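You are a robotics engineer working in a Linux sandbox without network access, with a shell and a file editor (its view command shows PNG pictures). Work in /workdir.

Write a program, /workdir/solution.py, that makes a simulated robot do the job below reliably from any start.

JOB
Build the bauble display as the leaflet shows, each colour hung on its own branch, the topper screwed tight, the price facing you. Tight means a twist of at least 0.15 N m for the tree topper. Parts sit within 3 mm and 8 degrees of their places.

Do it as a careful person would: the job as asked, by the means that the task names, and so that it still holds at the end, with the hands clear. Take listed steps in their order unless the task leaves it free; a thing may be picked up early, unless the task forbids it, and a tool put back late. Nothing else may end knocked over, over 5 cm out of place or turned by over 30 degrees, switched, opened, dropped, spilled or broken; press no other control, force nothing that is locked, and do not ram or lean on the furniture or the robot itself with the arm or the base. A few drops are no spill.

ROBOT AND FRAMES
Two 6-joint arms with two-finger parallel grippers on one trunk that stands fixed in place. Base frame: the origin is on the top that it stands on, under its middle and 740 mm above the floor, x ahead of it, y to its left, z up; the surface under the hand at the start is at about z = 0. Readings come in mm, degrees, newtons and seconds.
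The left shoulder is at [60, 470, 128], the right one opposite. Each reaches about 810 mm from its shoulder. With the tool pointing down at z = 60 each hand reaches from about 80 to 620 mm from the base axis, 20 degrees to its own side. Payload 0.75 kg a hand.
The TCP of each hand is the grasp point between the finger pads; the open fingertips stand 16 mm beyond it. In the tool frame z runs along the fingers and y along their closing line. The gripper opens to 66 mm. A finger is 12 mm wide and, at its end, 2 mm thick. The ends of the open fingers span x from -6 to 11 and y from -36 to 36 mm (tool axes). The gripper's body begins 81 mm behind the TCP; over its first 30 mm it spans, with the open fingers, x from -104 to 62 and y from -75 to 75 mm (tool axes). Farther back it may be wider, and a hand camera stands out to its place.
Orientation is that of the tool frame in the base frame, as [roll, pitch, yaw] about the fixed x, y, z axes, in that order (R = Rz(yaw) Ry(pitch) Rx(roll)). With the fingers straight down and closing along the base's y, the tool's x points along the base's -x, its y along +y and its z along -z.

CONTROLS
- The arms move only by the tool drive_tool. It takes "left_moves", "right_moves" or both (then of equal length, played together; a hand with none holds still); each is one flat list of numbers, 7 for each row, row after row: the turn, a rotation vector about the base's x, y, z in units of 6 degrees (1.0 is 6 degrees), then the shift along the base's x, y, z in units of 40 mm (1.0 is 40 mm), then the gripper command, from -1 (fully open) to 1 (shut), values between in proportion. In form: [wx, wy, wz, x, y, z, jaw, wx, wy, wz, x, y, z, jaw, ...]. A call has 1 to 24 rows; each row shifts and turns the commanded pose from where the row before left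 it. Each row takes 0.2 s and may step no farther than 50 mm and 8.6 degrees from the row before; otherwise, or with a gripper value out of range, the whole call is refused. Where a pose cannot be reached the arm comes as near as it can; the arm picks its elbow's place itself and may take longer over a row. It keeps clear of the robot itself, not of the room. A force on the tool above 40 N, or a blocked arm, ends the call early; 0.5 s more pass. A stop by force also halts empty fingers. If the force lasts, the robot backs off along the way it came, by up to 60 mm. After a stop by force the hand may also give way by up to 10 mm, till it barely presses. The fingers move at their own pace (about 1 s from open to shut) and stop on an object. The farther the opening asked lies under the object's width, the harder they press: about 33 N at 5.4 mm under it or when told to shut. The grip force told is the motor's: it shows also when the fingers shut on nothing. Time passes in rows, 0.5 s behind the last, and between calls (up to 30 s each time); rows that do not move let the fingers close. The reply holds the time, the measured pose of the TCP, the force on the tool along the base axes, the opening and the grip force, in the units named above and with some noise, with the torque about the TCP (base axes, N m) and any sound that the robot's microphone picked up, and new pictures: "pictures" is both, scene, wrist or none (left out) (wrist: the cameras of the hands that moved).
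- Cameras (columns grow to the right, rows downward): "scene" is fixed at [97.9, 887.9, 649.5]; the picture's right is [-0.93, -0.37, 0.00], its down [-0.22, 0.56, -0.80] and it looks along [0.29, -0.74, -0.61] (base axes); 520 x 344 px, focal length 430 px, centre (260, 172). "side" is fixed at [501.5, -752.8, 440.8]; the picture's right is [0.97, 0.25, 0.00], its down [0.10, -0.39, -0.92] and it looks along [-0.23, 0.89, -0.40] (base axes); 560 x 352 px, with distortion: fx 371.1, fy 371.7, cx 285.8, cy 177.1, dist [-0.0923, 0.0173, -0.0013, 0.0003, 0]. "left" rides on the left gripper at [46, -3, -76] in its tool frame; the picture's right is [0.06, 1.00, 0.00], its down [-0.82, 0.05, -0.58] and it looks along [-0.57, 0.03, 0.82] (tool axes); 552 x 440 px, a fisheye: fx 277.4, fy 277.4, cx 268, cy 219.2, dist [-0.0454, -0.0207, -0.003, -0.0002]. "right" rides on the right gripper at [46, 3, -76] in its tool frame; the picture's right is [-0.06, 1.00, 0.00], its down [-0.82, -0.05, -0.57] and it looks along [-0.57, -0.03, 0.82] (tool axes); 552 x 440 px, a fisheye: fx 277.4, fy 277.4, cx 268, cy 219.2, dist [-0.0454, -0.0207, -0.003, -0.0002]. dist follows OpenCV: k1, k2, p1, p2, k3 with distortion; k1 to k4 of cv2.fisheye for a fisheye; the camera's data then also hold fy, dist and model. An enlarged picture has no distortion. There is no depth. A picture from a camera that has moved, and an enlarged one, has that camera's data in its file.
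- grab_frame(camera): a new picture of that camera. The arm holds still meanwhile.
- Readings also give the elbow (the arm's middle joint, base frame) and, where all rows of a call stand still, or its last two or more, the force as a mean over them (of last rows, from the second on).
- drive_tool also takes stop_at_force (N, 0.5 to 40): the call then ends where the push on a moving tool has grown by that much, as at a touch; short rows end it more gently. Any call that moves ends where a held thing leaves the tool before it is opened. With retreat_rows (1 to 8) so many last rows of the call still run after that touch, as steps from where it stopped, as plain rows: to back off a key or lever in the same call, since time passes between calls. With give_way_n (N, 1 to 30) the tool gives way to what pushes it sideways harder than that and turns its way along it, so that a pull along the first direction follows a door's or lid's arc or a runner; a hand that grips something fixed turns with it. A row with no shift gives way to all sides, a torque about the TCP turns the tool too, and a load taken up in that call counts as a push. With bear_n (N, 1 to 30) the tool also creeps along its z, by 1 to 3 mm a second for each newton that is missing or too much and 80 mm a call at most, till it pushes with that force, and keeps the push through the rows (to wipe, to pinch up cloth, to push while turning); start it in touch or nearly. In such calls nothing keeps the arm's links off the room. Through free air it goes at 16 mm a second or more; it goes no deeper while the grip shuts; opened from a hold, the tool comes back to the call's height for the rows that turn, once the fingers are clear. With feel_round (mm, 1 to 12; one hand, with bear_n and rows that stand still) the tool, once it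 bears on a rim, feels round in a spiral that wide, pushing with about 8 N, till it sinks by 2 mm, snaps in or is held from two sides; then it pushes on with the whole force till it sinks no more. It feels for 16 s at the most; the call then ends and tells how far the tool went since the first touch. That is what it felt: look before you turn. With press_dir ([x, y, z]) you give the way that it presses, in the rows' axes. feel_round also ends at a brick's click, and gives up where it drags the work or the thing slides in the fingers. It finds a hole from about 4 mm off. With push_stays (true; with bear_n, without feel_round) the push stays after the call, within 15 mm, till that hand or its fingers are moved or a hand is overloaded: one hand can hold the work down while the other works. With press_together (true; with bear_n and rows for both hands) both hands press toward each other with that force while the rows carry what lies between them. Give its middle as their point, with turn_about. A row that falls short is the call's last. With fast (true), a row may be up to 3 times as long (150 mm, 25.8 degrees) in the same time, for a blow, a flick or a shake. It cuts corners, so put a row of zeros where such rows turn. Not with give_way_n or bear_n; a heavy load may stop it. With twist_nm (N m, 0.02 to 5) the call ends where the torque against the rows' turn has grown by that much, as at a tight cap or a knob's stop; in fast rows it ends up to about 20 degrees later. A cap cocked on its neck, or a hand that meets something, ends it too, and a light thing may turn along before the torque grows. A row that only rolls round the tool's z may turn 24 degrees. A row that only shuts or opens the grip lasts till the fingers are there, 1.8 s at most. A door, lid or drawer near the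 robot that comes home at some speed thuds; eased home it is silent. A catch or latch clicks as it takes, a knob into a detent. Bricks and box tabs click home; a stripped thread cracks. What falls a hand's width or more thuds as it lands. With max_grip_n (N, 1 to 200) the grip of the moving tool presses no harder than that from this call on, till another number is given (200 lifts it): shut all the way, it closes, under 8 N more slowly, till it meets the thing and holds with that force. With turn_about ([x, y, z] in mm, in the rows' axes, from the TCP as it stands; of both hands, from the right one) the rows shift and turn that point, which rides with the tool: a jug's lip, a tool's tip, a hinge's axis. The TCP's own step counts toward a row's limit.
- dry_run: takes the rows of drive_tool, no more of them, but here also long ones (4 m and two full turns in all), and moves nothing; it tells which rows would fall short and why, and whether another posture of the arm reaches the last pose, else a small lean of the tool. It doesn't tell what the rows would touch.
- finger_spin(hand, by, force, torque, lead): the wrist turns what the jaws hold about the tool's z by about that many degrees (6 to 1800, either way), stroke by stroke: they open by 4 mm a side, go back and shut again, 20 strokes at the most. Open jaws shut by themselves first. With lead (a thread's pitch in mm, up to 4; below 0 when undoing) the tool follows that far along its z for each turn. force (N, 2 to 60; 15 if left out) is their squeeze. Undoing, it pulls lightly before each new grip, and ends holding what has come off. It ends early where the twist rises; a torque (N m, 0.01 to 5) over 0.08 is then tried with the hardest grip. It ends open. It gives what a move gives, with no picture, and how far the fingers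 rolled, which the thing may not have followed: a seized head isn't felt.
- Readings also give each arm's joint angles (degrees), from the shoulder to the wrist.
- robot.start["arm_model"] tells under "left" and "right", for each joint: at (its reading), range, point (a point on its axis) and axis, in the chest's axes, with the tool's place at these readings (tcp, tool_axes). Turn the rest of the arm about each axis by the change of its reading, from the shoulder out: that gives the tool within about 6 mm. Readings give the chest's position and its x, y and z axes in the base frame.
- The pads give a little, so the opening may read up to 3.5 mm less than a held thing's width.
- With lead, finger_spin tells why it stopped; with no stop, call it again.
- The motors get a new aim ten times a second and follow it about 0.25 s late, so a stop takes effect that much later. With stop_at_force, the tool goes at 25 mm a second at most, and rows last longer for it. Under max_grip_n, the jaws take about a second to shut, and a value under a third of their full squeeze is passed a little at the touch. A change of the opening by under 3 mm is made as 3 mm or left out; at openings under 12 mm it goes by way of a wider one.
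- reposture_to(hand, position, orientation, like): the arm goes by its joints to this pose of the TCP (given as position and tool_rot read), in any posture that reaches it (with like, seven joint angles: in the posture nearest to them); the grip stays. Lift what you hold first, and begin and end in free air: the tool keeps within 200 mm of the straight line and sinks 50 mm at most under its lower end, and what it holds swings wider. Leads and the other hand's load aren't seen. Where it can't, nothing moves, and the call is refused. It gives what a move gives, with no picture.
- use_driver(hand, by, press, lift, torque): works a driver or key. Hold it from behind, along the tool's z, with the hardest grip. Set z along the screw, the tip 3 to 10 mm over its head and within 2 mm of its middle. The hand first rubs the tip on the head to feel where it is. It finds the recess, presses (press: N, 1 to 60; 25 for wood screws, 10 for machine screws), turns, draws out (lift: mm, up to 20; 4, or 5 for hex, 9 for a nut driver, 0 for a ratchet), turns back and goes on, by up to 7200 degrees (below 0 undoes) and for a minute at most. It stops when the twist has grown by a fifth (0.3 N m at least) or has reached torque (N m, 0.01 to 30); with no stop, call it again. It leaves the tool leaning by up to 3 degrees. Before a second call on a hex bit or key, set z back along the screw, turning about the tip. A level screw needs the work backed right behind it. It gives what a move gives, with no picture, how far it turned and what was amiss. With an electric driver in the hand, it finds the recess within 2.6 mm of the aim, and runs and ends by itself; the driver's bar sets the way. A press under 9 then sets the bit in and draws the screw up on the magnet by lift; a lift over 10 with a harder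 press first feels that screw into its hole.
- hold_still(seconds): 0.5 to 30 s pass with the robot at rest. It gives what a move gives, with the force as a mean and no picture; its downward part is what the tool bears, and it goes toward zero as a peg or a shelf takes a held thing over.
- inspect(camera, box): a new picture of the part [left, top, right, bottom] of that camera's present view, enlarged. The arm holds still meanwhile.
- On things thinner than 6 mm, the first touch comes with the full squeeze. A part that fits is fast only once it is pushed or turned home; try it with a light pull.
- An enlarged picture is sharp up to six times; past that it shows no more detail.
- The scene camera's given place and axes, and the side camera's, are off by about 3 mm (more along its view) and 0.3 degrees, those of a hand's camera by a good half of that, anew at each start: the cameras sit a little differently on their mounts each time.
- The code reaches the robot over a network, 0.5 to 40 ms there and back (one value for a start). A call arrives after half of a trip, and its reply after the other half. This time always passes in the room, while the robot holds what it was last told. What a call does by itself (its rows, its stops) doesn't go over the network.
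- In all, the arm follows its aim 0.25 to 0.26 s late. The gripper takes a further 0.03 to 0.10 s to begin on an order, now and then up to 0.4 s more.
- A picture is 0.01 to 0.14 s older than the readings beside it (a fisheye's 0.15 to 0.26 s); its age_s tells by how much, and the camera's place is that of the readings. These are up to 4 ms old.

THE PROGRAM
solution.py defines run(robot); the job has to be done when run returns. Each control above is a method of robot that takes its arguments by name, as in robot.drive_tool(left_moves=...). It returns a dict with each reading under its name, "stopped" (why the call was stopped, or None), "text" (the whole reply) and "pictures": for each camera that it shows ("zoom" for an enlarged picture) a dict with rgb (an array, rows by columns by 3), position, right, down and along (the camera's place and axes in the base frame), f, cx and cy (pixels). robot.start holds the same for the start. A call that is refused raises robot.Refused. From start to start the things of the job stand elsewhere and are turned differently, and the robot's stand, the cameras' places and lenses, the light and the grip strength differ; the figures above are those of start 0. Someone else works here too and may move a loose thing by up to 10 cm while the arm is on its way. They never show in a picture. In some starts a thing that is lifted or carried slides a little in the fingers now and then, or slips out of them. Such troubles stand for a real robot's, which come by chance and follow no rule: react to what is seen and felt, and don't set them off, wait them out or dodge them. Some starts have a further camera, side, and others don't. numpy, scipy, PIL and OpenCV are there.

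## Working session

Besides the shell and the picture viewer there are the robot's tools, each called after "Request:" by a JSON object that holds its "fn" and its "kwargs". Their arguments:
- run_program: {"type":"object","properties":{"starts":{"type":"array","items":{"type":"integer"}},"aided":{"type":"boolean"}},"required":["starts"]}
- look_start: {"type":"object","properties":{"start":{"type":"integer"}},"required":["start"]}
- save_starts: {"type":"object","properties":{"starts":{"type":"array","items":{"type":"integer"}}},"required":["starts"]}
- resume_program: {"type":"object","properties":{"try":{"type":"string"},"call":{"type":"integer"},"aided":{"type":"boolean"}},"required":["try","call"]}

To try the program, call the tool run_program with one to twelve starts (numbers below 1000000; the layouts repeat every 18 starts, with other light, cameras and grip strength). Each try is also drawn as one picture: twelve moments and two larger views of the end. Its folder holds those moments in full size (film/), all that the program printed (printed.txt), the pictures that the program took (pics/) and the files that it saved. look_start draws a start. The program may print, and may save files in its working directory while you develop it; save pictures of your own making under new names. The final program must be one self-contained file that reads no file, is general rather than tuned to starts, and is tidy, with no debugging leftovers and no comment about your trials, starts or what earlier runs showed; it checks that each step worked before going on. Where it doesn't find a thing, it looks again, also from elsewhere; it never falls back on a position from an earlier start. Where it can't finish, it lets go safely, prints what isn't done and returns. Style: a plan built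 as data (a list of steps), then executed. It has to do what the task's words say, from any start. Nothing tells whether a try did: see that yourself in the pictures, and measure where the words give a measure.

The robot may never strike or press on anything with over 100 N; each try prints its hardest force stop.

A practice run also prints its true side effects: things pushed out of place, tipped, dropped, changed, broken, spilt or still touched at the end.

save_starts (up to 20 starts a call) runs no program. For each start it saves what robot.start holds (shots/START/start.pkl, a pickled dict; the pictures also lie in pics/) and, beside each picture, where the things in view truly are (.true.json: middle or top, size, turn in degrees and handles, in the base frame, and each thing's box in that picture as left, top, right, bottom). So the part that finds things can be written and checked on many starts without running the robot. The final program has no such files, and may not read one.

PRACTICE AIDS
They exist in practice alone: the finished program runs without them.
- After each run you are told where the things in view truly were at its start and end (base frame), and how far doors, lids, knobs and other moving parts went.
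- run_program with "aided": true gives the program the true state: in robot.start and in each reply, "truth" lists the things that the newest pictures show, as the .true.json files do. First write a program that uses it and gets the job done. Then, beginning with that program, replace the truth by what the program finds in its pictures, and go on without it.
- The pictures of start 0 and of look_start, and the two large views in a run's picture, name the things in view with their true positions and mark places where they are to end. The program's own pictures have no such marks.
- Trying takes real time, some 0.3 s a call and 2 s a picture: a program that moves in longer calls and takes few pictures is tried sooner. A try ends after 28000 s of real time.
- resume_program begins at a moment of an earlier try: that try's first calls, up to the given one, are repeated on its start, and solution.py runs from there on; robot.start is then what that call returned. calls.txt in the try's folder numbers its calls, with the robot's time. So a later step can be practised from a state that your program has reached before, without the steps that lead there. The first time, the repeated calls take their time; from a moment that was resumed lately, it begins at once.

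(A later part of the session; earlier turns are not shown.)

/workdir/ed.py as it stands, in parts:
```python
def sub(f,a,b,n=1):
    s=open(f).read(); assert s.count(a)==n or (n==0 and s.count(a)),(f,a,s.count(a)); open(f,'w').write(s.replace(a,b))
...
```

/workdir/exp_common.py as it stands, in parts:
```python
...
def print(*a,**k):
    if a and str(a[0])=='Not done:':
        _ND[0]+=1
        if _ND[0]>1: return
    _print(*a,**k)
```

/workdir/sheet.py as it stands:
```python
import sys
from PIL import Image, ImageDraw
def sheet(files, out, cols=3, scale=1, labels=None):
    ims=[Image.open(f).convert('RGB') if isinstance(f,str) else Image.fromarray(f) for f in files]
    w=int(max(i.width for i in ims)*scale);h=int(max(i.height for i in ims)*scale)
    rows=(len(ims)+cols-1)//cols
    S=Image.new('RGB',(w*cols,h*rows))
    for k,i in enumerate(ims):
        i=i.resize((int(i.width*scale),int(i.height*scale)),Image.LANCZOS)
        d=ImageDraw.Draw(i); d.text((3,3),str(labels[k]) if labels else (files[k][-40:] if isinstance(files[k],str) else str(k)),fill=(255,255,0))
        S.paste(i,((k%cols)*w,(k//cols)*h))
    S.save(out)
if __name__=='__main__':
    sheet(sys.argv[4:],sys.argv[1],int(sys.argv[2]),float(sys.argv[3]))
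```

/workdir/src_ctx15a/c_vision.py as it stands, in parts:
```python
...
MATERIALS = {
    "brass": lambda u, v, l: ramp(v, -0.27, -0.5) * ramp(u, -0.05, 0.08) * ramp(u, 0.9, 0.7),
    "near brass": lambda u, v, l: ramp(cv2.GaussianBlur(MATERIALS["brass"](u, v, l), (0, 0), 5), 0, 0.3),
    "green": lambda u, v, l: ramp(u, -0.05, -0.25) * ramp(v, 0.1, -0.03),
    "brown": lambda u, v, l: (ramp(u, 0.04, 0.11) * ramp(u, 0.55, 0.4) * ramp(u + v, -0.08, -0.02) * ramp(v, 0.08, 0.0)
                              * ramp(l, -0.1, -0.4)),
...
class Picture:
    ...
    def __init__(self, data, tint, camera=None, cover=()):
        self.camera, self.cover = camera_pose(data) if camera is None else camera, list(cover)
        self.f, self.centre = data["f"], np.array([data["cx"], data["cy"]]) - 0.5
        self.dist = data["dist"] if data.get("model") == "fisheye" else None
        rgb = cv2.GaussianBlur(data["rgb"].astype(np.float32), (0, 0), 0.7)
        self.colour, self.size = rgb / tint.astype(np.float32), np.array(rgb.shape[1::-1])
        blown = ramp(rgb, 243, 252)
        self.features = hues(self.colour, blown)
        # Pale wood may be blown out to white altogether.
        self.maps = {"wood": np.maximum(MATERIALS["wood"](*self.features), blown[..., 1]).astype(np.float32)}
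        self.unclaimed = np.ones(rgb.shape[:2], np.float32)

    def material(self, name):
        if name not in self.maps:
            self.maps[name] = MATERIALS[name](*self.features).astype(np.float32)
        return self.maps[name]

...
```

Request:
{"fn": "run_program", "kwargs": {"starts": [17009,17118,17227,17336,17445,17554,17663,17772,17881,17990,18099,18208]}}

```text
start 17009: the program ran to its end; ended at 2201 s after 1261 calls; force stops 0; side effects: none; picture: runs/071_start17009/film.png
truly, at the start (base frame, mm): marble base middle [386.0, 141.0, 141.0], turned -93.0 degrees; long sleeve middle [489.0, 15.0, 38.0], turned -98.0 degrees; longest branch middle [384.0, -253.0, 7.0], turned -8.0 degrees; hooked bauble middle [229.0, 456.0, 47.0], turned -81.0 degrees; hooked bauble middle [298.0, 406.0, 47.0], turned -81.0 degrees; hooked bauble middle [307.0, 347.0, 47.0], turned -81.0 degrees; hooked bauble middle [407.0, 484.0, 47.0], turned -81.0 degrees; short sleeve middle [187.0, 199.0, 18.0], turned -76.0 degrees; long branch middle [297.0, -154.0, 7.0], turned -5.0 degrees; hooked bauble middle [248.0, 337.0, 47.0], turned -81.0 degrees; hooked bauble middle [347.0, 475.0, 47.0], turned -81.0 degrees; short sleeve middle [268.0, 192.0, 18.0], turned -124.0 degrees; short branch middle [354.0, -105.0, 7.0], turned 0.0 degrees; hooked bauble middle [288.0, 465.0, 47.0], turned -81.0 degrees; hooked bauble middle [367.0, 356.0, 47.0], turned -81.0 degrees; short sleeve middle [254.0, 268.0, 18.0], turned -68.0 degrees
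truly, at the end (base frame, mm): marble base middle [386.0, 142.0, 141.0], turned -94.0 degrees; long sleeve middle [386.0, 142.0, 68.0], turned 159.0 degrees; longest branch middle [386.0, 142.0, 112.0], turned -96.0 degrees; hooked bauble middle [393.0, 207.0, 78.0], turned -10.0 degrees; hooked bauble middle [380.0, 77.0, 78.0], turned -2.0 degrees; hooked bauble middle [399.0, 263.0, 78.0], turned -6.0 degrees; hooked bauble middle [375.0, 20.0, 78.0], turned -5.0 degrees; short sleeve middle [386.0, 142.0, 187.0], turned -141.0 degrees; long branch middle [387.0, 142.0, 162.0], turned 175.0 degrees; hooked bauble middle [485.0, 133.0, 128.0], turned -95.0 degrees; hooked bauble middle [288.0, 150.0, 128.0], turned -95.0 degrees; short sleeve middle [386.0, 142.0, 237.0], turned 180.0 degrees; short branch middle [386.0, 142.0, 212.0], turned -97.0 degrees; hooked bauble middle [378.0, 68.0, 178.0], turned -6.0 degrees; hooked bauble middle [395.0, 215.0, 178.0], turned -7.0 degrees; short sleeve middle [386.0, 142.0, 137.0], turned -110.0 degrees

start 17118: the program ran to its end; ended at 2306 s after 1328 calls; force stops 0; side effects: none; picture: runs/071_start17118/film.png
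truly, at the start (base frame, mm): marble base middle [373.0, 154.0, 141.0], turned -82.0 degrees; long sleeve middle [444.0, -2.0, 38.0], turned -101.0 degrees; longest branch middle [346.0, -242.0, 7.0], turned 13.0 degrees; hooked bauble middle [256.0, 486.0, 47.0], turned -98.0 degrees; hooked bauble middle [307.0, 418.0, 47.0], turned -98.0 degrees; hooked bauble middle [299.0, 359.0, 47.0], turned -98.0 degrees; hooked bauble middle [434.0, 462.0, 47.0], turned -98.0 degrees; short sleeve middle [158.0, 228.0, 18.0], turned -79.0 degrees; long branch middle [376.0, -155.0, 7.0], turned -4.0 degrees; hooked bauble middle [240.0, 367.0, 47.0], turned -98.0 degrees; hooked bauble middle [375.0, 470.0, 47.0], turned -98.0 degrees; short sleeve middle [355.0, 278.0, 18.0], turned -93.0 degrees; short branch middle [357.0, -102.0, 7.0], turned -1.0 degrees; hooked bauble middle [315.0, 478.0, 47.0], turned -98.0 degrees; hooked bauble middle [359.0, 351.0, 47.0], turned -98.0 degrees; short sleeve middle [401.0, 270.0, 18.0], turned -54.0 degrees
truly, at the end (base frame, mm): marble base middle [375.0, 154.0, 141.0], turned -84.0 degrees; long sleeve middle [375.0, 154.0, 68.0], turned -97.0 degrees; longest branch middle [375.0, 154.0, 112.0], turned -84.0 degrees; hooked bauble middle [381.0, 90.0, 78.0], turned 7.0 degrees; hooked bauble middle [369.0, 219.0, 78.0], turned 3.0 degrees; hooked bauble middle [387.0, 34.0, 78.0], turned 5.0 degrees; hooked bauble middle [363.0, 275.0, 78.0], turned 5.0 degrees; short sleeve middle [375.0, 154.0, 137.0], turned 76.0 degrees; long branch middle [375.0, 154.0, 162.0], turned -174.0 degrees; hooked bauble middle [473.0, 164.0, 128.0], turned -83.0 degrees; hooked bauble middle [278.0, 144.0, 128.0], turned -83.0 degrees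; short sleeve middle [375.0, 154.0, 187.0], turned -141.0 degrees; short branch middle [375.0, 154.0, 212.0], turned -86.0 degrees; hooked bauble middle [380.0, 80.0, 178.0], turned 4.0 degrees; hooked bauble middle [370.0, 227.0, 178.0], turned 4.0 degrees; short sleeve middle [375.0, 154.0, 237.0], turned 27.0 degrees
slide on the longest branch: the longest branch has slipped out of the right hand

start 17227: the program ran to its end; ended at 2199 s after 1327 calls; force stops 0; side effects: none; picture: runs/071_start17227/film.png
truly, at the start (base frame, mm): marble base middle [353.0, 125.0, 141.0], turned -95.0 degrees; long sleeve middle [452.0, 104.0, 38.0], turned -83.0 degrees; longest branch middle [301.0, -233.0, 7.0], turned -12.0 degrees; hooked bauble middle [240.0, 464.0, 47.0], turned -93.0 degrees; hooked bauble middle [296.0, 400.0, 47.0], turned -93.0 degrees; hooked bauble middle [292.0, 341.0, 47.0], turned -93.0 degrees; hooked bauble middle [419.0, 453.0, 47.0], turned -93.0 degrees; short sleeve middle [229.0, 150.0, 18.0], turned -89.0 degrees; long branch middle [335.0, -149.0, 7.0], turned 1.0 degrees; hooked bauble middle [232.0, 344.0, 47.0], turned -93.0 degrees; hooked bauble middle [359.0, 457.0, 47.0], turned -93.0 degrees; short sleeve middle [239.0, 206.0, 18.0], turned -96.0 degrees; short branch middle [398.0, -97.0, 7.0], turned 4.0 degrees; hooked bauble middle [299.0, 460.0, 47.0], turned -93.0 degrees; hooked bauble middle [352.0, 337.0, 47.0], turned -93.0 degrees; short sleeve middle [252.0, 250.0, 18.0], turned -108.0 degrees
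truly, at the end (base frame, mm): marble base middle [358.0, 127.0, 141.0], turned -103.0 degrees; long sleeve middle [359.0, 127.0, 68.0], turned -88.0 degrees; longest branch middle [358.0, 126.0, 112.0], turned 77.0 degrees; hooked bauble middle [344.0, 64.0, 78.0], turned -9.0 degrees; hooked bauble middle [374.0, 190.0, 78.0], turned -17.0 degrees; hooked bauble middle [330.0, 8.0, 78.0], turned -13.0 degrees; hooked bauble middle [386.0, 245.0, 78.0], turned -13.0 degrees; short sleeve middle [358.0, 127.0, 237.0], turned -67.0 degrees; long branch middle [358.0, 127.0, 162.0], turned 165.0 degrees; hooked bauble middle [263.0, 152.0, 128.0], turned -105.0 degrees; hooked bauble middle [454.0, 102.0, 128.0], turned -105.0 degrees; short sleeve middle [358.0, 126.0, 187.0], turned -122.0 degrees; short branch middle [358.0, 127.0, 212.0], turned 74.0 degrees; hooked bauble middle [379.0, 198.0, 178.0], turned -16.0 degrees; hooked bauble middle [338.0, 55.0, 178.0], turned -15.0 degrees; short sleeve middle [358.0, 127.0, 137.0], turned -140.0 degrees

start 17336: the program ran to its end; ended at 2270 s after 1305 calls; force stops 0; side effects: none; picture: runs/071_start17336/film.png
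truly, at the start (base frame, mm): marble base middle [393.0, 161.0, 141.0], turned -107.0 degrees; long sleeve middle [467.0, -25.0, 38.0], turned -104.0 degrees; longest branch middle [420.0, -227.0, 7.0], turned 10.0 degrees; hooked bauble middle [292.0, 482.0, 47.0], turned -88.0 degrees; hooked bauble middle [354.0, 424.0, 47.0], turned -88.0 degrees; hooked bauble middle [356.0, 364.0, 47.0], turned -88.0 degrees; hooked bauble middle [471.0, 489.0, 47.0], turned -88.0 degrees; short sleeve middle [185.0, 187.0, 18.0], turned -74.0 degrees; long branch middle [341.0, -160.0, 7.0], turned 0.0 degrees; hooked bauble middle [296.0, 362.0, 47.0], turned -88.0 degrees; hooked bauble middle [411.0, 487.0, 47.0], turned -88.0 degrees; short sleeve middle [261.0, 171.0, 18.0], turned -120.0 degrees; short branch middle [440.0, -108.0, 7.0], turned -2.0 degrees; hooked bauble middle [351.0, 484.0, 47.0], turned -88.0 degrees; hooked bauble middle [416.0, 367.0, 47.0], turned -88.0 degrees; short sleeve middle [267.0, 274.0, 18.0], turned -111.0 degrees
truly, at the end (base frame, mm): marble base middle [391.0, 157.0, 141.0], turned -101.0 degrees; long sleeve middle [391.0, 157.0, 68.0], turned -179.0 degrees; longest branch middle [391.0, 157.0, 112.0], turned 83.0 degrees; hooked bauble middle [399.0, 221.0, 78.0], turned -11.0 degrees; hooked bauble middle [383.0, 92.0, 78.0], turned -7.0 degrees; hooked bauble middle [407.0, 278.0, 78.0], turned -7.0 degrees; hooked bauble middle [376.0, 35.0, 78.0], turned -7.0 degrees; short sleeve middle [391.0, 157.0, 187.0], turned -137.0 degrees; long branch middle [391.0, 157.0, 162.0], turned 168.0 degrees; hooked bauble middle [296.0, 177.0, 128.0], turned -101.0 degrees; hooked bauble middle [487.0, 137.0, 128.0], turned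 -102.0 degrees; short sleeve middle [391.0, 157.0, 237.0], turned 139.0 degrees; short branch middle [391.0, 157.0, 212.0], turned 77.0 degrees; hooked bauble middle [409.0, 228.0, 178.0], turned -13.0 degrees; hooked bauble middle [374.0, 85.0, 178.0], turned -13.0 degrees; short sleeve middle [391.0, 157.0, 137.0], turned -147.0 degrees

start 17445: the program ran to its end; ended at 2177 s after 1266 calls; force stops 0; side effects: none; picture: runs/071_start17445/film.png
truly, at the start (base frame, mm): marble base middle [390.0, 156.0, 141.0], turned -105.0 degrees; long sleeve middle [487.0, 25.0, 38.0], turned -75.0 degrees; longest branch middle [263.0, -239.0, 7.0], turned 15.0 degrees; hooked bauble middle [291.0, 451.0, 47.0], turned -91.0 degrees; hooked bauble middle [349.0, 390.0, 47.0], turned -91.0 degrees; hooked bauble middle [348.0, 330.0, 47.0], turned -91.0 degrees; hooked bauble middle [470.0, 447.0, 47.0], turned -91.0 degrees; short sleeve middle [237.0, 267.0, 18.0], turned -97.0 degrees; long branch middle [361.0, -159.0, 7.0], turned -1.0 degrees; hooked bauble middle [288.0, 331.0, 47.0], turned -91.0 degrees; hooked bauble middle [410.0, 448.0, 47.0], turned -91.0 degrees; short sleeve middle [206.0, 174.0, 18.0], turned -73.0 degrees; short branch middle [315.0, -104.0, 7.0], turned -3.0 degrees; hooked bauble middle [351.0, 450.0, 47.0], turned -91.0 degrees; hooked bauble middle [408.0, 328.0, 47.0], turned -91.0 degrees; short sleeve middle [275.0, 208.0, 18.0], turned -81.0 degrees
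truly, at the end (base frame, mm): marble base middle [376.0, 145.0, 141.0], turned -96.0 degrees; long sleeve middle [376.0, 145.0, 68.0], turned -172.0 degrees; longest branch middle [376.0, 145.0, 112.0], turned 87.0 degrees; hooked bauble middle [379.0, 210.0, 78.0], turned -5.0 degrees; hooked bauble middle [373.0, 80.0, 78.0], turned -3.0 degrees; hooked bauble middle [383.0, 267.0, 78.0], turned -3.0 degrees; hooked bauble middle [370.0, 23.0, 78.0], turned -3.0 degrees; short sleeve middle [376.0, 145.0, 137.0], turned 158.0 degrees; long branch middle [376.0, 145.0, 162.0], turned 174.0 degrees; hooked bauble middle [279.0, 156.0, 128.0], turned -96.0 degrees; hooked bauble middle [474.0, 135.0, 128.0], turned -96.0 degrees; short sleeve middle [376.0, 145.0, 187.0], turned -134.0 degrees; short branch middle [376.0, 145.0, 212.0], turned -97.0 degrees; hooked bauble middle [385.0, 219.0, 178.0], turned -7.0 degrees; hooked bauble middle [367.0, 72.0, 178.0], turned -7.0 degrees; short sleeve middle [376.0, 145.0, 237.0], turned -147.0 degrees

start 17554: the program ran to its end; ended at 2208 s after 1259 calls; force stops 0; side effects: none; picture: runs/071_start17554/film.png
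truly, at the start (base frame, mm): marble base middle [418.0, 133.0, 141.0], turned -90.0 degrees; long sleeve middle [474.0, -37.0, 38.0], turned -120.0 degrees; longest branch middle [393.0, -240.0, 7.0], turned 2.0 degrees; hooked bauble middle [227.0, 456.0, 47.0], turned -88.0 degrees; hooked bauble middle [289.0, 398.0, 47.0], turned -88.0 degrees; hooked bauble middle [290.0, 338.0, 47.0], turned -88.0 degrees; hooked bauble middle [407.0, 461.0, 47.0], turned -88.0 degrees; short sleeve middle [152.0, 157.0, 18.0], turned -86.0 degrees; long branch middle [354.0, -176.0, 7.0], turned 6.0 degrees; hooked bauble middle [230.0, 336.0, 47.0], turned -88.0 degrees; hooked bauble middle [347.0, 460.0, 47.0], turned -88.0 degrees; short sleeve middle [289.0, 200.0, 18.0], turned -78.0 degrees; short branch middle [378.0, -109.0, 7.0], turned -5.0 degrees; hooked bauble middle [287.0, 458.0, 47.0], turned -88.0 degrees; hooked bauble middle [350.0, 340.0, 47.0], turned -88.0 degrees; short sleeve middle [405.0, 260.0, 18.0], turned -63.0 degrees
truly, at the end (base frame, mm): marble base middle [421.0, 136.0, 141.0], turned -94.0 degrees; long sleeve middle [421.0, 136.0, 68.0], turned -108.0 degrees; longest branch middle [421.0, 137.0, 112.0], turned -94.0 degrees; hooked bauble middle [417.0, 72.0, 78.0], turned 0.0 degrees; hooked bauble middle [425.0, 201.0, 78.0], turned -4.0 degrees; hooked bauble middle [413.0, 15.0, 78.0], turned -4.0 degrees; hooked bauble middle [430.0, 258.0, 78.0], turned -4.0 degrees; short sleeve middle [421.0, 136.0, 137.0], turned 108.0 degrees; long branch middle [421.0, 136.0, 162.0], turned 176.0 degrees; hooked bauble middle [323.0, 144.0, 128.0], turned -94.0 degrees; hooked bauble middle [519.0, 129.0, 128.0], turned -94.0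 degrees; short sleeve middle [421.0, 136.0, 187.0], turned -141.0 degrees; short branch middle [421.0, 136.0, 212.0], turned -95.0 degrees; hooked bauble middle [428.0, 211.0, 178.0], turned -5.0 degrees; hooked bauble middle [415.0, 63.0, 178.0], turned -5.0 degrees; short sleeve middle [421.0, 136.0, 237.0], turned 37.0 degrees

start 17663: the program ran to its end; ended at 2237 s after 1284 calls; force stops 0; side effects: none; picture: runs/071_start17663/film.png
truly, at the start (base frame, mm): marble base middle [382.0, 138.0, 141.0], turned -85.0 degrees; long sleeve middle [379.0, 25.0, 38.0], turned -63.0 degrees; longest branch middle [291.0, -253.0, 7.0], turned 12.0 degrees; hooked bauble middle [254.0, 455.0, 47.0], turned -89.0 degrees; hooked bauble middle [316.0, 396.0, 47.0], turned -89.0 degrees; hooked bauble middle [317.0, 336.0, 47.0], turned -89.0 degrees; hooked bauble middle [434.0, 459.0, 47.0], turned -89.0 degrees; short sleeve middle [165.0, 170.0, 18.0], turned -74.0 degrees; long branch middle [297.0, -165.0, 7.0], turned -7.0 degrees; hooked bauble middle [257.0, 335.0, 47.0], turned -89.0 degrees; hooked bauble middle [374.0, 458.0, 47.0], turned -89.0 degrees; short sleeve middle [257.0, 269.0, 18.0], turned -110.0 degrees; short branch middle [389.0, -106.0, 7.0], turned 0.0 degrees; hooked bauble middle [314.0, 456.0, 47.0], turned -89.0 degrees; hooked bauble middle [377.0, 338.0, 47.0], turned -89.0 degrees; short sleeve middle [342.0, 247.0, 18.0], turned -82.0 degrees
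truly, at the end (base frame, mm): marble base middle [385.0, 139.0, 141.0], turned -88.0 degrees; long sleeve middle [385.0, 139.0, 68.0], turned -155.0 degrees; longest branch middle [385.0, 139.0, 112.0], turned -88.0 degrees; hooked bauble middle [388.0, 74.0, 78.0], turned 6.0 degrees; hooked bauble middle [382.0, 204.0, 78.0], turned -2.0 degrees; hooked bauble middle [390.0, 18.0, 78.0], turned 3.0 degrees; hooked bauble middle [380.0, 261.0, 78.0], turned 2.0 degrees; short sleeve middle [385.0, 139.0, 187.0], turned -112.0 degrees; long branch middle [385.0, 139.0, 162.0], turned -179.0 degrees; hooked bauble middle [483.0, 141.0, 128.0], turned -89.0 degrees; hooked bauble middle [286.0, 137.0, 128.0], turned -89.0 degrees; short sleeve middle [385.0, 140.0, 137.0], turned 142.0 degrees; short branch middle [385.0, 139.0, 212.0], turned 90.0 degrees; hooked bauble middle [385.0, 213.0, 178.0], turned 0.0 degrees; hooked bauble middle [385.0, 65.0, 178.0], turned 0.0 degrees; short sleeve middle [385.0, 139.0, 237.0], turned -141.0 degrees

start 17772: the program ran to its end; ended at 2206 s after 1283 calls; force stops 0; side effects: none; picture: runs/071_start17772/film.png
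truly, at the start (base frame, mm): marble base middle [402.0, 157.0, 141.0], turned -81.0 degrees; long sleeve middle [486.0, 24.0, 38.0], turned -92.0 degrees; longest branch middle [389.0, -252.0, 7.0], turned 4.0 degrees; hooked bauble middle [246.0, 486.0, 47.0], turned -95.0 degrees; hooked bauble middle [300.0, 421.0, 47.0], turned -95.0 degrees; hooked bauble middle [295.0, 361.0, 47.0], turned -95.0 degrees; hooked bauble middle [425.0, 469.0, 47.0], turned -95.0 degrees; short sleeve middle [189.0, 267.0, 18.0], turned -98.0 degrees; long branch middle [282.0, -151.0, 7.0], turned -3.0 degrees; hooked bauble middle [235.0, 367.0, 47.0], turned -95.0 degrees; hooked bauble middle [366.0, 475.0, 47.0], turned -95.0 degrees; short sleeve middle [262.0, 287.0, 18.0], turned -95.0 degrees; short branch middle [365.0, -105.0, 7.0], turned 0.0 degrees; hooked bauble middle [306.0, 480.0, 47.0], turned -95.0 degrees; hooked bauble middle [354.0, 355.0, 47.0], turned -95.0 degrees; short sleeve middle [214.0, 170.0, 18.0], turned -93.0 degrees
truly, at the end (base frame, mm): marble base middle [401.0, 156.0, 141.0], turned -80.0 degrees; long sleeve middle [401.0, 156.0, 68.0], turned -100.0 degrees; longest branch middle [401.0, 156.0, 112.0], turned 99.0 degrees; hooked bauble middle [390.0, 222.0, 78.0], turned 7.0 degrees; hooked bauble middle [411.0, 93.0, 78.0], turned 9.0 degrees; hooked bauble middle [381.0, 277.0, 78.0], turned 9.0 degrees; hooked bauble middle [420.0, 36.0, 78.0], turned 9.0 degrees; short sleeve middle [401.0, 156.0, 137.0], turned 160.0 degrees; long branch middle [401.0, 156.0, 162.0], turned -171.0 degrees; hooked bauble middle [498.0, 172.0, 128.0], turned -81.0 degrees; hooked bauble middle [304.0, 140.0, 128.0], turned -81.0 degrees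; short sleeve middle [401.0, 156.0, 187.0], turned -167.0 degrees; short branch middle [401.0, 156.0, 212.0], turned 98.0 degrees; hooked bauble middle [391.0, 229.0, 178.0], turned 7.0 degrees; hooked bauble middle [412.0, 83.0, 178.0], turned 8.0 degrees; short sleeve middle [401.0, 157.0, 237.0], turned -148.0 degrees

start 17881: the program ran to its end; ended at 2304 s after 1314 calls; force stops 0; side effects: none; picture: runs/071_start17881/film.png
truly, at the start (base frame, mm): marble base middle [366.0, 107.0, 141.0], turned -83.0 degrees; long sleeve middle [471.0, 45.0, 38.0], turned -118.0 degrees; longest branch middle [288.0, -220.0, 7.0], turned 3.0 degrees; hooked bauble middle [267.0, 468.0, 47.0], turned -91.0 degrees; hooked bauble middle [326.0, 407.0, 47.0], turned -91.0 degrees; hooked bauble middle [326.0, 347.0, 47.0], turned -91.0 degrees; hooked bauble middle [447.0, 465.0, 47.0], turned -91.0 degrees; short sleeve middle [371.0, 212.0, 18.0], turned -80.0 degrees; long branch middle [345.0, -169.0, 7.0], turned 2.0 degrees; hooked bauble middle [266.0, 348.0, 47.0], turned -91.0 degrees; hooked bauble middle [387.0, 466.0, 47.0], turned -91.0 degrees; short sleeve middle [246.0, 165.0, 18.0], turned -61.0 degrees; short branch middle [341.0, -111.0, 7.0], turned 3.0 degrees; hooked bauble middle [327.0, 467.0, 47.0], turned -91.0 degrees; hooked bauble middle [386.0, 346.0, 47.0], turned -91.0 degrees; short sleeve middle [193.0, 140.0, 18.0], turned -120.0 degrees
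truly, at the end (base frame, mm): marble base middle [368.0, 108.0, 141.0], turned -85.0 degrees; long sleeve middle [368.0, 108.0, 68.0], turned -122.0 degrees; longest branch middle [368.0, 108.0, 112.0], turned 94.0 degrees; hooked bauble middle [364.0, 172.0, 78.0], turned 0.0 degrees; hooked bauble middle [373.0, 43.0, 78.0], turned 7.0 degrees; hooked bauble middle [360.0, 230.0, 78.0], turned 4.0 degrees; hooked bauble middle [377.0, -13.0, 78.0], turned 4.0 degrees; short sleeve middle [368.0, 108.0, 237.0], turned 28.0 degrees; long branch middle [368.0, 108.0, 162.0], turned -174.0 degrees; hooked bauble middle [271.0, 98.0, 128.0], turned -84.0 degrees; hooked bauble middle [466.0, 117.0, 128.0], turned -84.0 degrees; short sleeve middle [368.0, 108.0, 187.0], turned -96.0 degrees; short branch middle [368.0, 108.0, 212.0], turned 94.0 degrees; hooked bauble middle [363.0, 182.0, 178.0], turned 4.0 degrees; hooked bauble middle [373.0, 34.0, 178.0], turned 4.0 degrees; short sleeve middle [369.0, 108.0, 137.0], turned -132.0 degrees

start 17990: the simulator could not run this start; take another

start 18099: the simulator could not run this start; take another

start 18208: the program ran to its end; ended at 2186 s after 1262 calls; force stops 0; side effects: none; picture: runs/071_start18208/film.png
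truly, at the start (base frame, mm): marble base middle [368.0, 155.0, 141.0], turned -84.0 degrees; long sleeve middle [461.0, 52.0, 38.0], turned -96.0 degrees; longest branch middle [341.0, -246.0, 7.0], turned -16.0 degrees; hooked bauble middle [268.0, 483.0, 47.0], turned -89.0 degrees; hooked bauble middle [330.0, 425.0, 47.0], turned -89.0 degrees; hooked bauble middle [331.0, 365.0, 47.0], turned -89.0 degrees; hooked bauble middle [448.0, 487.0, 47.0], turned -89.0 degrees; short sleeve middle [253.0, 151.0, 18.0], turned -88.0 degrees; long branch middle [351.0, -162.0, 7.0], turned -3.0 degrees; hooked bauble middle [271.0, 363.0, 47.0], turned -89.0 degrees; hooked bauble middle [388.0, 486.0, 47.0], turned -89.0 degrees; short sleeve middle [224.0, 246.0, 18.0], turned -87.0 degrees; short branch middle [382.0, -107.0, 7.0], turned -6.0 degrees; hooked bauble middle [328.0, 485.0, 47.0], turned -89.0 degrees; hooked bauble middle [391.0, 366.0, 47.0], turned -89.0 degrees; short sleeve middle [419.0, 286.0, 18.0], turned -66.0 degrees
truly, at the end (base frame, mm): marble base middle [368.0, 155.0, 141.0], turned -85.0 degrees; long sleeve middle [368.0, 154.0, 68.0], turned -97.0 degrees; longest branch middle [368.0, 155.0, 112.0], turned 95.0 degrees; hooked bauble middle [374.0, 90.0, 78.0], turned 8.0 degrees; hooked bauble middle [362.0, 219.0, 78.0], turned 1.0 degrees; hooked bauble middle [379.0, 33.0, 78.0], turned 5.0 degrees; hooked bauble middle [357.0, 277.0, 78.0], turned 5.0 degrees; short sleeve middle [368.0, 154.0, 187.0], turned -103.0 degrees; long branch middle [368.0, 154.0, 162.0], turned -176.0 degrees; hooked bauble middle [466.0, 162.0, 128.0], turned -86.0 degrees; hooked bauble middle [270.0, 147.0, 128.0], turned -85.0 degrees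; short sleeve middle [368.0, 155.0, 137.0], turned 171.0 degrees; short branch middle [368.0, 155.0, 212.0], turned -87.0 degrees; hooked bauble middle [364.0, 228.0, 178.0], turned 3.0 degrees; hooked bauble middle [372.0, 80.0, 178.0], turned 3.0 degrees; short sleeve middle [368.0, 154.0, 237.0], turned 18.0 degrees
```

```bash
cd /workdir && cat endcheck.py; ls -d runs/071*; for d in runs/071*; do echo "$d: $(cat $d/printed.txt 2>/dev/null | tr '\n' '|')"; done; python endcheck.py 071; python -c "
from PIL import Image; print(Image.open('v/a.png').size)"; df -h /workdir | tail -1
```

```text
# endcheck.py RUN: tag, topper and both pinks of each try
import sys,glob,os,json,cv2,numpy as np
from sheet import sheet
ims=[];labs=[]
for run in sorted(glob.glob('runs/%s_*'%sys.argv[1])):
    fs=sorted(glob.glob(run+'/pics/*.png'),key=lambda f:int(os.path.basename(f).split('_')[0]))
    fixed=[i for i,f in enumerate(fs) if 'zoom' not in f]
    k=fixed[-1]
    while 'zoom' not in fs[k]: k-=1
    for f in (fs[k],fs[fixed[-1]+1],fs[-2],fs[-1]):
        ims.append(cv2.resize(cv2.imread(f)[::-1,::-1,::-1].copy(),(552,552))); labs.append(run[-5:]+' '+os.path.basename(f).split('_')[0])
sheet(ims,'v/a.png',8,0.42,labs)
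runs/071_start17009
runs/071_start17118
runs/071_start17227
runs/071_start17336
runs/071_start17445
runs/071_start17554
runs/071_start17663
runs/071_start17772
runs/071_start17881
runs/071_start17990
runs/071_start18099
runs/071_start18208
runs/071_start17009: 
runs/071_start17118: slide on the longest branch: the longest branch has slipped out of the right hand|
runs/071_start17227: 
runs/071_start17336: 
runs/071_start17445: 
runs/071_start17554: 
runs/071_start17663: 
runs/071_start17772: 
runs/071_start17881: 
runs/071_start17990: 
runs/071_start18099: 
runs/071_start18208: 
(1848, 1386)
/dev/vda        252G   15G   67G  19% /
```

View /workdir/v/a.png

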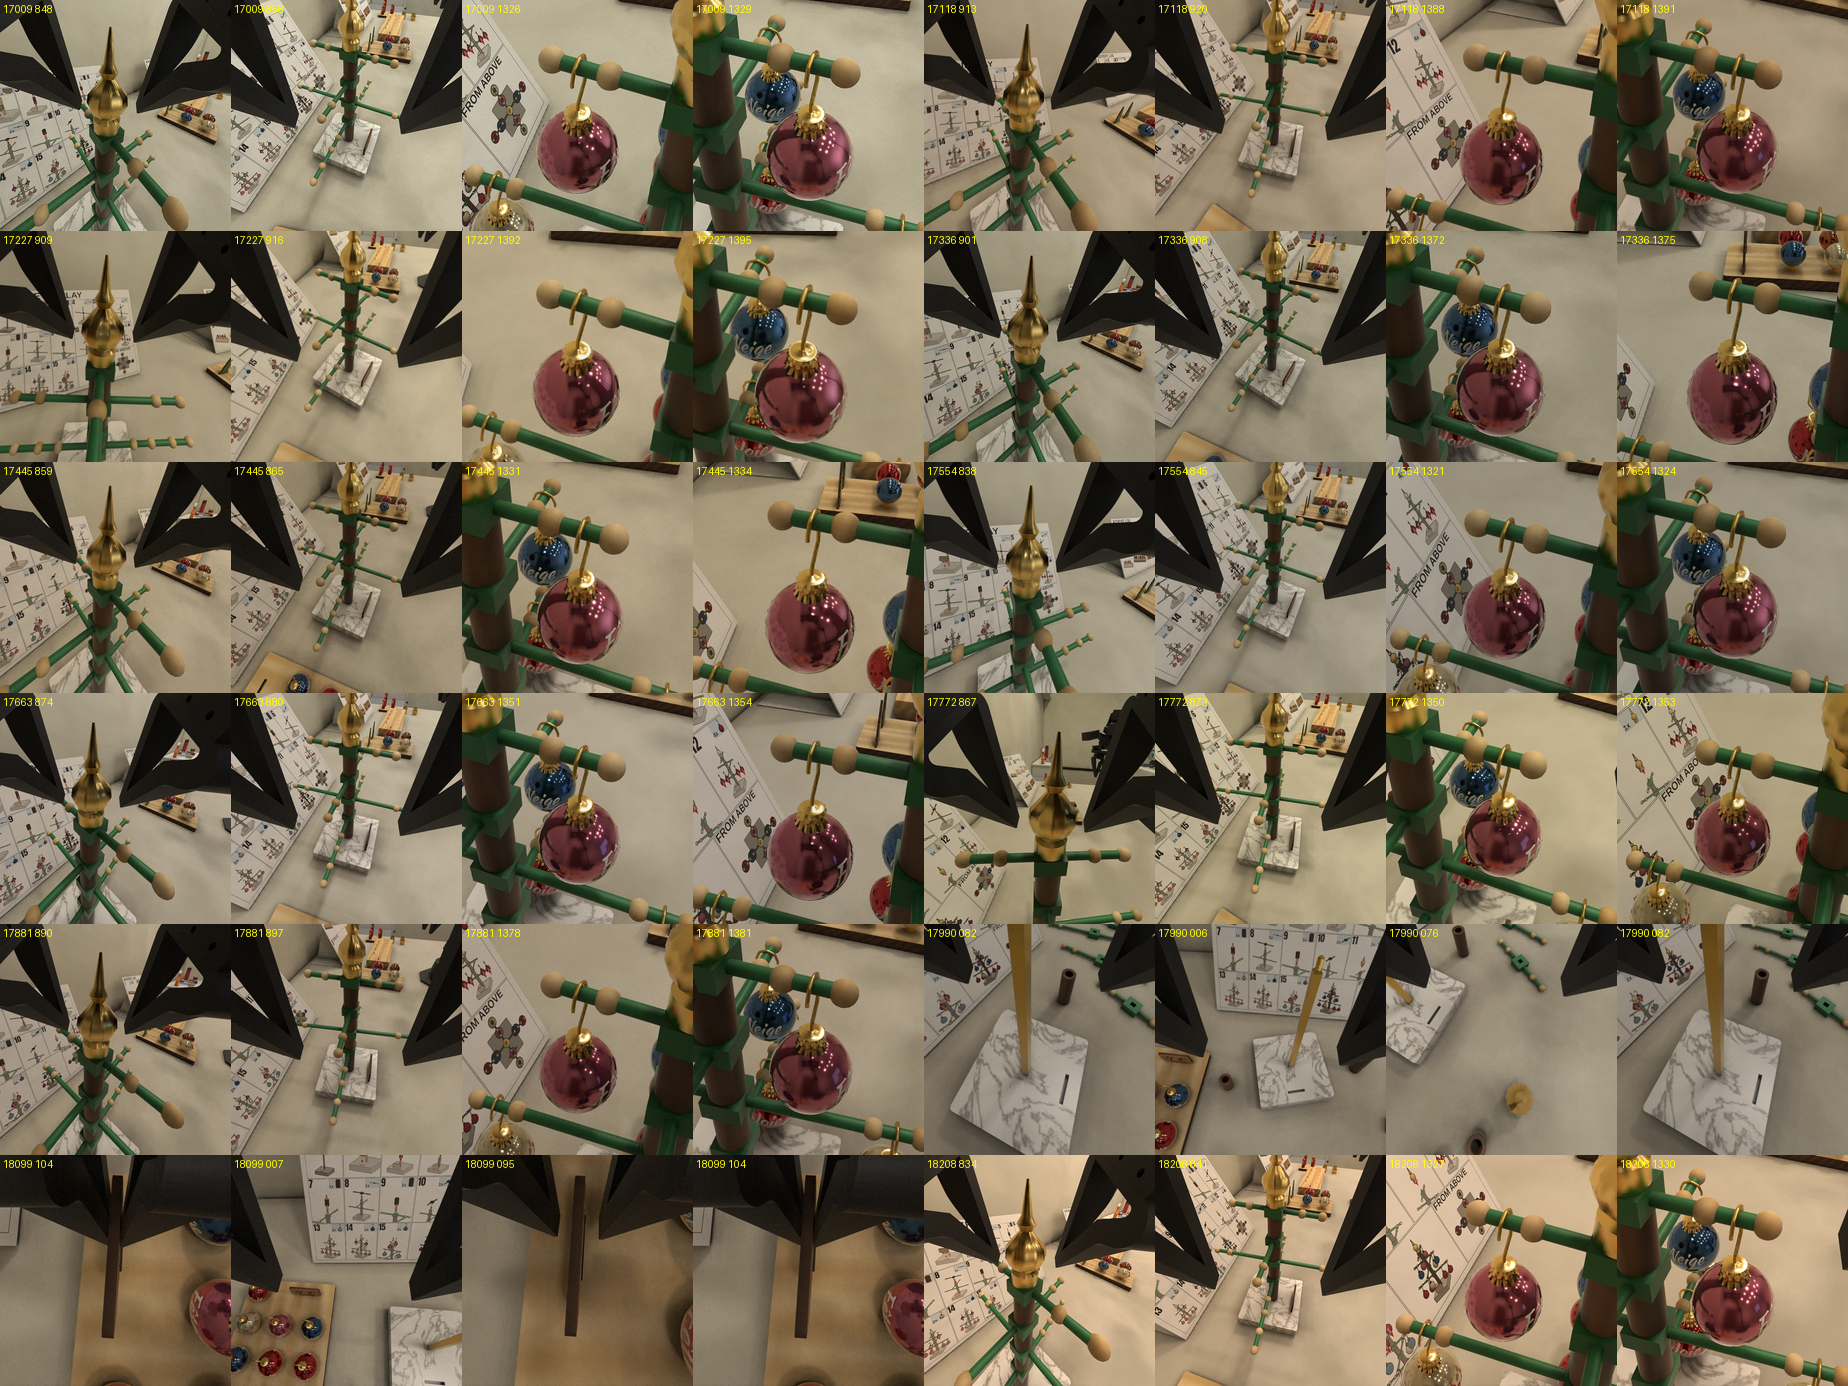

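```bash
cd /workdir && for s in 17881 17990 18099 18208; do echo == $s; ls -la --time-style=full-iso runs/071_start$s | cut -c23-; ls -l --time-style=full-iso -tr runs/071_start$s/pics/*.png | sed -n '1p;$p' | cut -c23-; [ $s = 17990 -o $s = 18099 ] && tail -3 runs/071_start$s/calls.txt | cut -c1-200; done; free -m; dmesg 2>/dev/null | tail -5
```

```text
== 17881

gent    4096 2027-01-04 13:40:57.092776605 +0000 .
gent   12288 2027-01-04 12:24:54.708558494 +0000 ..
gent   30447 1970-01-01 00:00:00.000000000 +0000 calls.txt
gent    4096 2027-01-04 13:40:56.572776580 +0000 film
gent 1452301 1970-01-01 00:00:00.000000000 +0000 film.png
gent   20480 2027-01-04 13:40:20.076774835 +0000 pics
gent       0 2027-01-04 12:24:22.009250322 +0000 printed.txt
gent  118608 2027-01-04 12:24:21.604201618 +0000 solution.py
nt 423782 1970-01-01 00:00:00.000000000 +0000 runs/071_start17881/pics/997_zoom.png
nt 360035 1970-01-01 00:00:00.000000000 +0000 runs/071_start17881/pics/000_left.png
== 17990

gent   4096 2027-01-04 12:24:54.460558482 +0000 .
gent  12288 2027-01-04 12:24:54.708558494 +0000 ..
gent   4096 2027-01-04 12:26:17.040562430 +0000 .link
gent   4096 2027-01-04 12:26:14.937200607 +0000 pics
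gent      0 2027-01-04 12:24:54.433094467 +0000 printed.txt
gent 118608 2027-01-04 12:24:53.808709307 +0000 solution.py
nt 434619 1970-01-01 00:00:00.000000000 +0000 runs/071_start17990/pics/082_zoom.png
nt 356348 1970-01-01 00:00:00.000000000 +0000 runs/071_start17990/pics/000_left.png
== 18099

gent   4096 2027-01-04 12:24:22.856556971 +0000 .
gent  12288 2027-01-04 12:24:54.708558494 +0000 ..
gent   4096 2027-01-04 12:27:05.524564748 +0000 .link
gent   4096 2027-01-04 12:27:05.509020325 +0000 pics
gent      0 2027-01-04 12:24:22.832122758 +0000 printed.txt
gent 118608 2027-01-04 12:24:22.530737919 +0000 solution.py
nt 448366 1970-01-01 00:00:00.000000000 +0000 runs/071_start18099/pics/104_zoom.png
nt 386169 1970-01-01 00:00:00.000000000 +0000 runs/071_start18099/pics/000_left.png
== 18208

gent    4096 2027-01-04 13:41:18.388777623 +0000 .
gent   12288 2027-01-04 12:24:54.708558494 +0000 ..
gent   29174 1970-01-01 00:00:00.000000000 +0000 calls.txt
gent    4096 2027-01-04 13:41:17.780777594 +0000 film
gent 1479500 1970-01-01 00:00:00.000000000 +0000 film.png
gent   20480 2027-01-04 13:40:44.540776005 +0000 pics
gent       0 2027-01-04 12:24:37.266433287 +0000 printed.txt
gent  118608 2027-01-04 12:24:36.901674923 +0000 solution.py
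nt 400075 1970-01-01 00:00:00.000000000 +0000 runs/071_start18208/pics/996_zoom.png
nt 314338 1970-01-01 00:00:00.000000000 +0000 runs/071_start18208/pics/000_left.png
               total        used        free      shared  buff/cache   available
Mem:            3984         415        3056          13         776        3569
Swap:              0           0           0
tail: cannot open 'runs/071_start17990/calls.txt' for reading: No such file or directory
tail: cannot open 'runs/071_start18099/calls.txt' for reading: No such file or directory
```

```bash
cd /workdir && export OMP_NUM_THREADS=1 OPENBLAS_NUM_THREADS=1 && grep -n "\.maps\|unclaimed\|\.features" src/*.py | cut -c1-150 && python - <<'EOF'
from ed import sub
sub('src/c_vision.py','''        self.maps = {"wood": np.maximum(MATERIALS["wood"](*self.features), blown[..., 1]).astype(np.float32)}
        self.unclaimed = np.ones(rgb.shape[:2], np.float32)

    def material(self, name):
        if name not in self.maps:
            self.maps[name] = MATERIALS[name](*self.features).astype(np.float32)
''','''        self.wood = np.maximum(MATERIALS["wood"](*self.features), blown[..., 1]).astype(np.float32)
        self.maps, self.unclaimed = {}, np.ones(rgb.shape[:2], np.uint8)

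    def material(self, name):
        """How much each pixel looks like a material. Such maps are large, so only the latest are kept."""
        if name == "wood":
            return self.wood
        if name not in self.maps:
            self.maps = dict(list(self.maps.items())[-2:])
            self.maps[name] = MATERIALS[name](*self.features).astype(np.float32)
''')
EOF
./mk.sh && python lint.py | tail -3 && python t120.py solution.py; cat src/h_post.py | sed -n 1,75p
```

```text
src/c_vision.py:79:        self.features = hues(self.colour, blown)
src/c_vision.py:81:        self.maps = {"wood": np.maximum(MATERIALS["wood"](*self.features), blown[..., 1]).astype(np.float32)}
src/c_vision.py:82:        self.unclaimed = np.ones(rgb.shape[:2], np.float32)
src/c_vision.py:85:        if name not in self.maps:
src/c_vision.py:86:            self.maps[name] = MATERIALS[name](*self.features).astype(np.float32)
src/c_vision.py:87:        return self.maps[name]
src/c_vision.py:115:                cv2.fillConvexPoly(self.unclaimed, hull, 0)
src/c_vision.py:116:                cv2.polylines(self.unclaimed, [hull], True, 0, 7)
src/c_vision.py:285:        values = sample(picture.material(material) * picture.unclaimed, picture.project(points).reshape(len(places), -1, 2))
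attrs never read set()
undefined set()
lines 2413 longest 140 over 140: 0
import (113, 117)
[552 552] pictures (302, 302) recognised (423, 422) s 29.2 0 np.float64(13344.002610052716)
freed (367, 422)
[552 552] pictures (367, 422) recognised (367, 422) s 14.5 0 np.float64(12740.965736271068)
freed (367, 422)
[552 552] pictures (367, 422) recognised (367, 422) s 13.7 0 np.float64(12424.658015886054)
freed (367, 422)


# ---------------------------------------------------------------- onto the post

# Where the stud is felt for after each look at it: millimetres ahead of the hand, and to its side.
SEARCH = [[(0, 0), (0, 0)], [(0, 0), (1.6, 0), (-1.6, 0)], [(0, 1.6), (0, -1.6), (3.5, 0), (-3.5, 0)], [(0, 0), (0, 3.5), (0, -3.5)]]


def above_stud(thing, base, yaw, height, in_hand=None):
    """The tool's pose that has the held thing on the post's axis, its underside at a height over the stud."""
    return base @ upright(0, 0, STUD_TOP + height + thing.kind.half, yaw) @ inverse(thing.in_hand if in_hand is None else in_hand)


def choose_yaw(cell, thing, seat, in_hand, extra=(0,)):
    """The turn about the post at which the left hand has most room from the stud down to the seat, or None."""
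    arm, room, rated = cell.left, cell.room(cell.left, [thing]), []
    for symmetry in thing.kind.symmetries:
        yaw = heading((seat @ symmetry)[:, 0])
        heights = np.linspace(10, seat[2, 3] - thing.kind.half - STUD_TOP, 5)
        tools = [above_stud(thing, cell.base, yaw + more, height, in_hand) for height in heights for more in extra]
        gap = arm.spare(tools + [backed(tools[-1], 45)], room, arm.grip.opening)
        if gap > 0:
            rated.append((min(gap, 12) - max(strain(arm, tool) for tool in tools), yaw))
    return max(rated)[1] if rated else None


def sight(cell, tools, points):
    """Pictures of the held thing and of some points, from some poses of the left hand, with the thing's pose renewed."""
    arm, thing, pictures, seen = cell.left, cell.left.held, [], []
    for tool in tools:
        arm.move(tool(thing)) if pictures else arm.travel(tool(thing), cell.room(arm))
        pictures.append(cell.close_up(arm, thing, arm.tool @ thing.in_hand, [points]))
        seen.append(cell.see_in_hand(arm, pictures[-1]))
        pictures[-1].cover.append((thing.body.shapes, inverse(arm.mount) @ thing.in_hand, 0.5))
    if not (arm.pinches() and any(seen)):
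        raise BadGrip(arm)
    return pictures


def sight_post(cell, yaw):
    """The base's pose as the left hand finds it by the post's top, from either side of it."""
    tools = [lambda thing, aside=aside: above_stud(thing, cell.base, yaw, 10) @ pose((0, aside, 0)) for aside in (18, -18)]
    pictures = sight(cell, tools, carry(cell.base, [(0, 0, POST_TOP - 35)]))
    top, fitted = pose((0, 0, POST_TOP)), [(other.body.shapes, other.place) for other in cell.things if other.seat is not None]
    base, fit = best_fit(pictures, POST.shapes, cell.base, play(cell.base, cell.base @ top, [4, 4, 2, 0.4, 0.4, 0.5]), fitted, 60, 0.8)
    note("post", pictures, fit, base @ top, cell.base @ top)
    if np.mean(fit.support) < 0.45:
        raise Trouble("the post is not where it was")
    return base


def try_stud(arm, base, yaw, depth):
    """Lowers the held thing over the stud. Tells whether it went on; if not, it is lifted again."""
    thing = arm.held
    mouth = carry(thing.in_hand, (0, 0, -thing.kind.half))
    arm.move(above_stud(thing, base, yaw, 8), 6)
    arm.settle(above_stud(thing, base, yaw, 3), mouth, 1.2)
    arm.move(above_stud(thing, base, yaw, -depth), 3, free=False, rest=1)
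    note("stud", carry(inverse(base) @ arm.tool, mouth) - [0, 0, STUD_TOP], arm.cell.reply["left_contact_force"])
    if carry(inverse(base) @ arm.tool, mouth)[2] < STUD_TOP - 0.45 * depth:
        return True
    arm.move(above_stud(thing, base, yaw, 14), 5, free=False)
    return False


def onto_stud(cell, name, seat, depth):
    """Fetches a part and lowers it some way over the stud. Tells the part, its turn, and the base's pose as it was found."""
    arm, thing = cell.left, fetch(cell, name)
    yaw = choose_yaw(cell, thing, seat, thing.in_hand)
    if yaw is None:
        raise BadGrip(arm)
    thing.goal = upright(0, 0, seat[2, 3], yaw)
    for offsets in SEARCH:
        seen = sight_post(cell, yaw)
        for ahead, aside in offsets:
```

```bash
cd /workdir && cp solution.py final_h.py && cp -r src src_ctx15b; diff final_g.py final_h.py | wc -l; python -c "
s=[20006,20115,19019,19128,19237,19346,19455,19564,21024,21136,21247,21347]; print([x%18 for x in s])"; ls runs | grep -cE "start(20006|20115|19019|19128|19237|19346|19455|19564|21024|21136|21247|21347)$"
```

```text
12
[8, 9, 11, 12, 13, 14, 15, 16, 0, 4, 7, 17]
0
```

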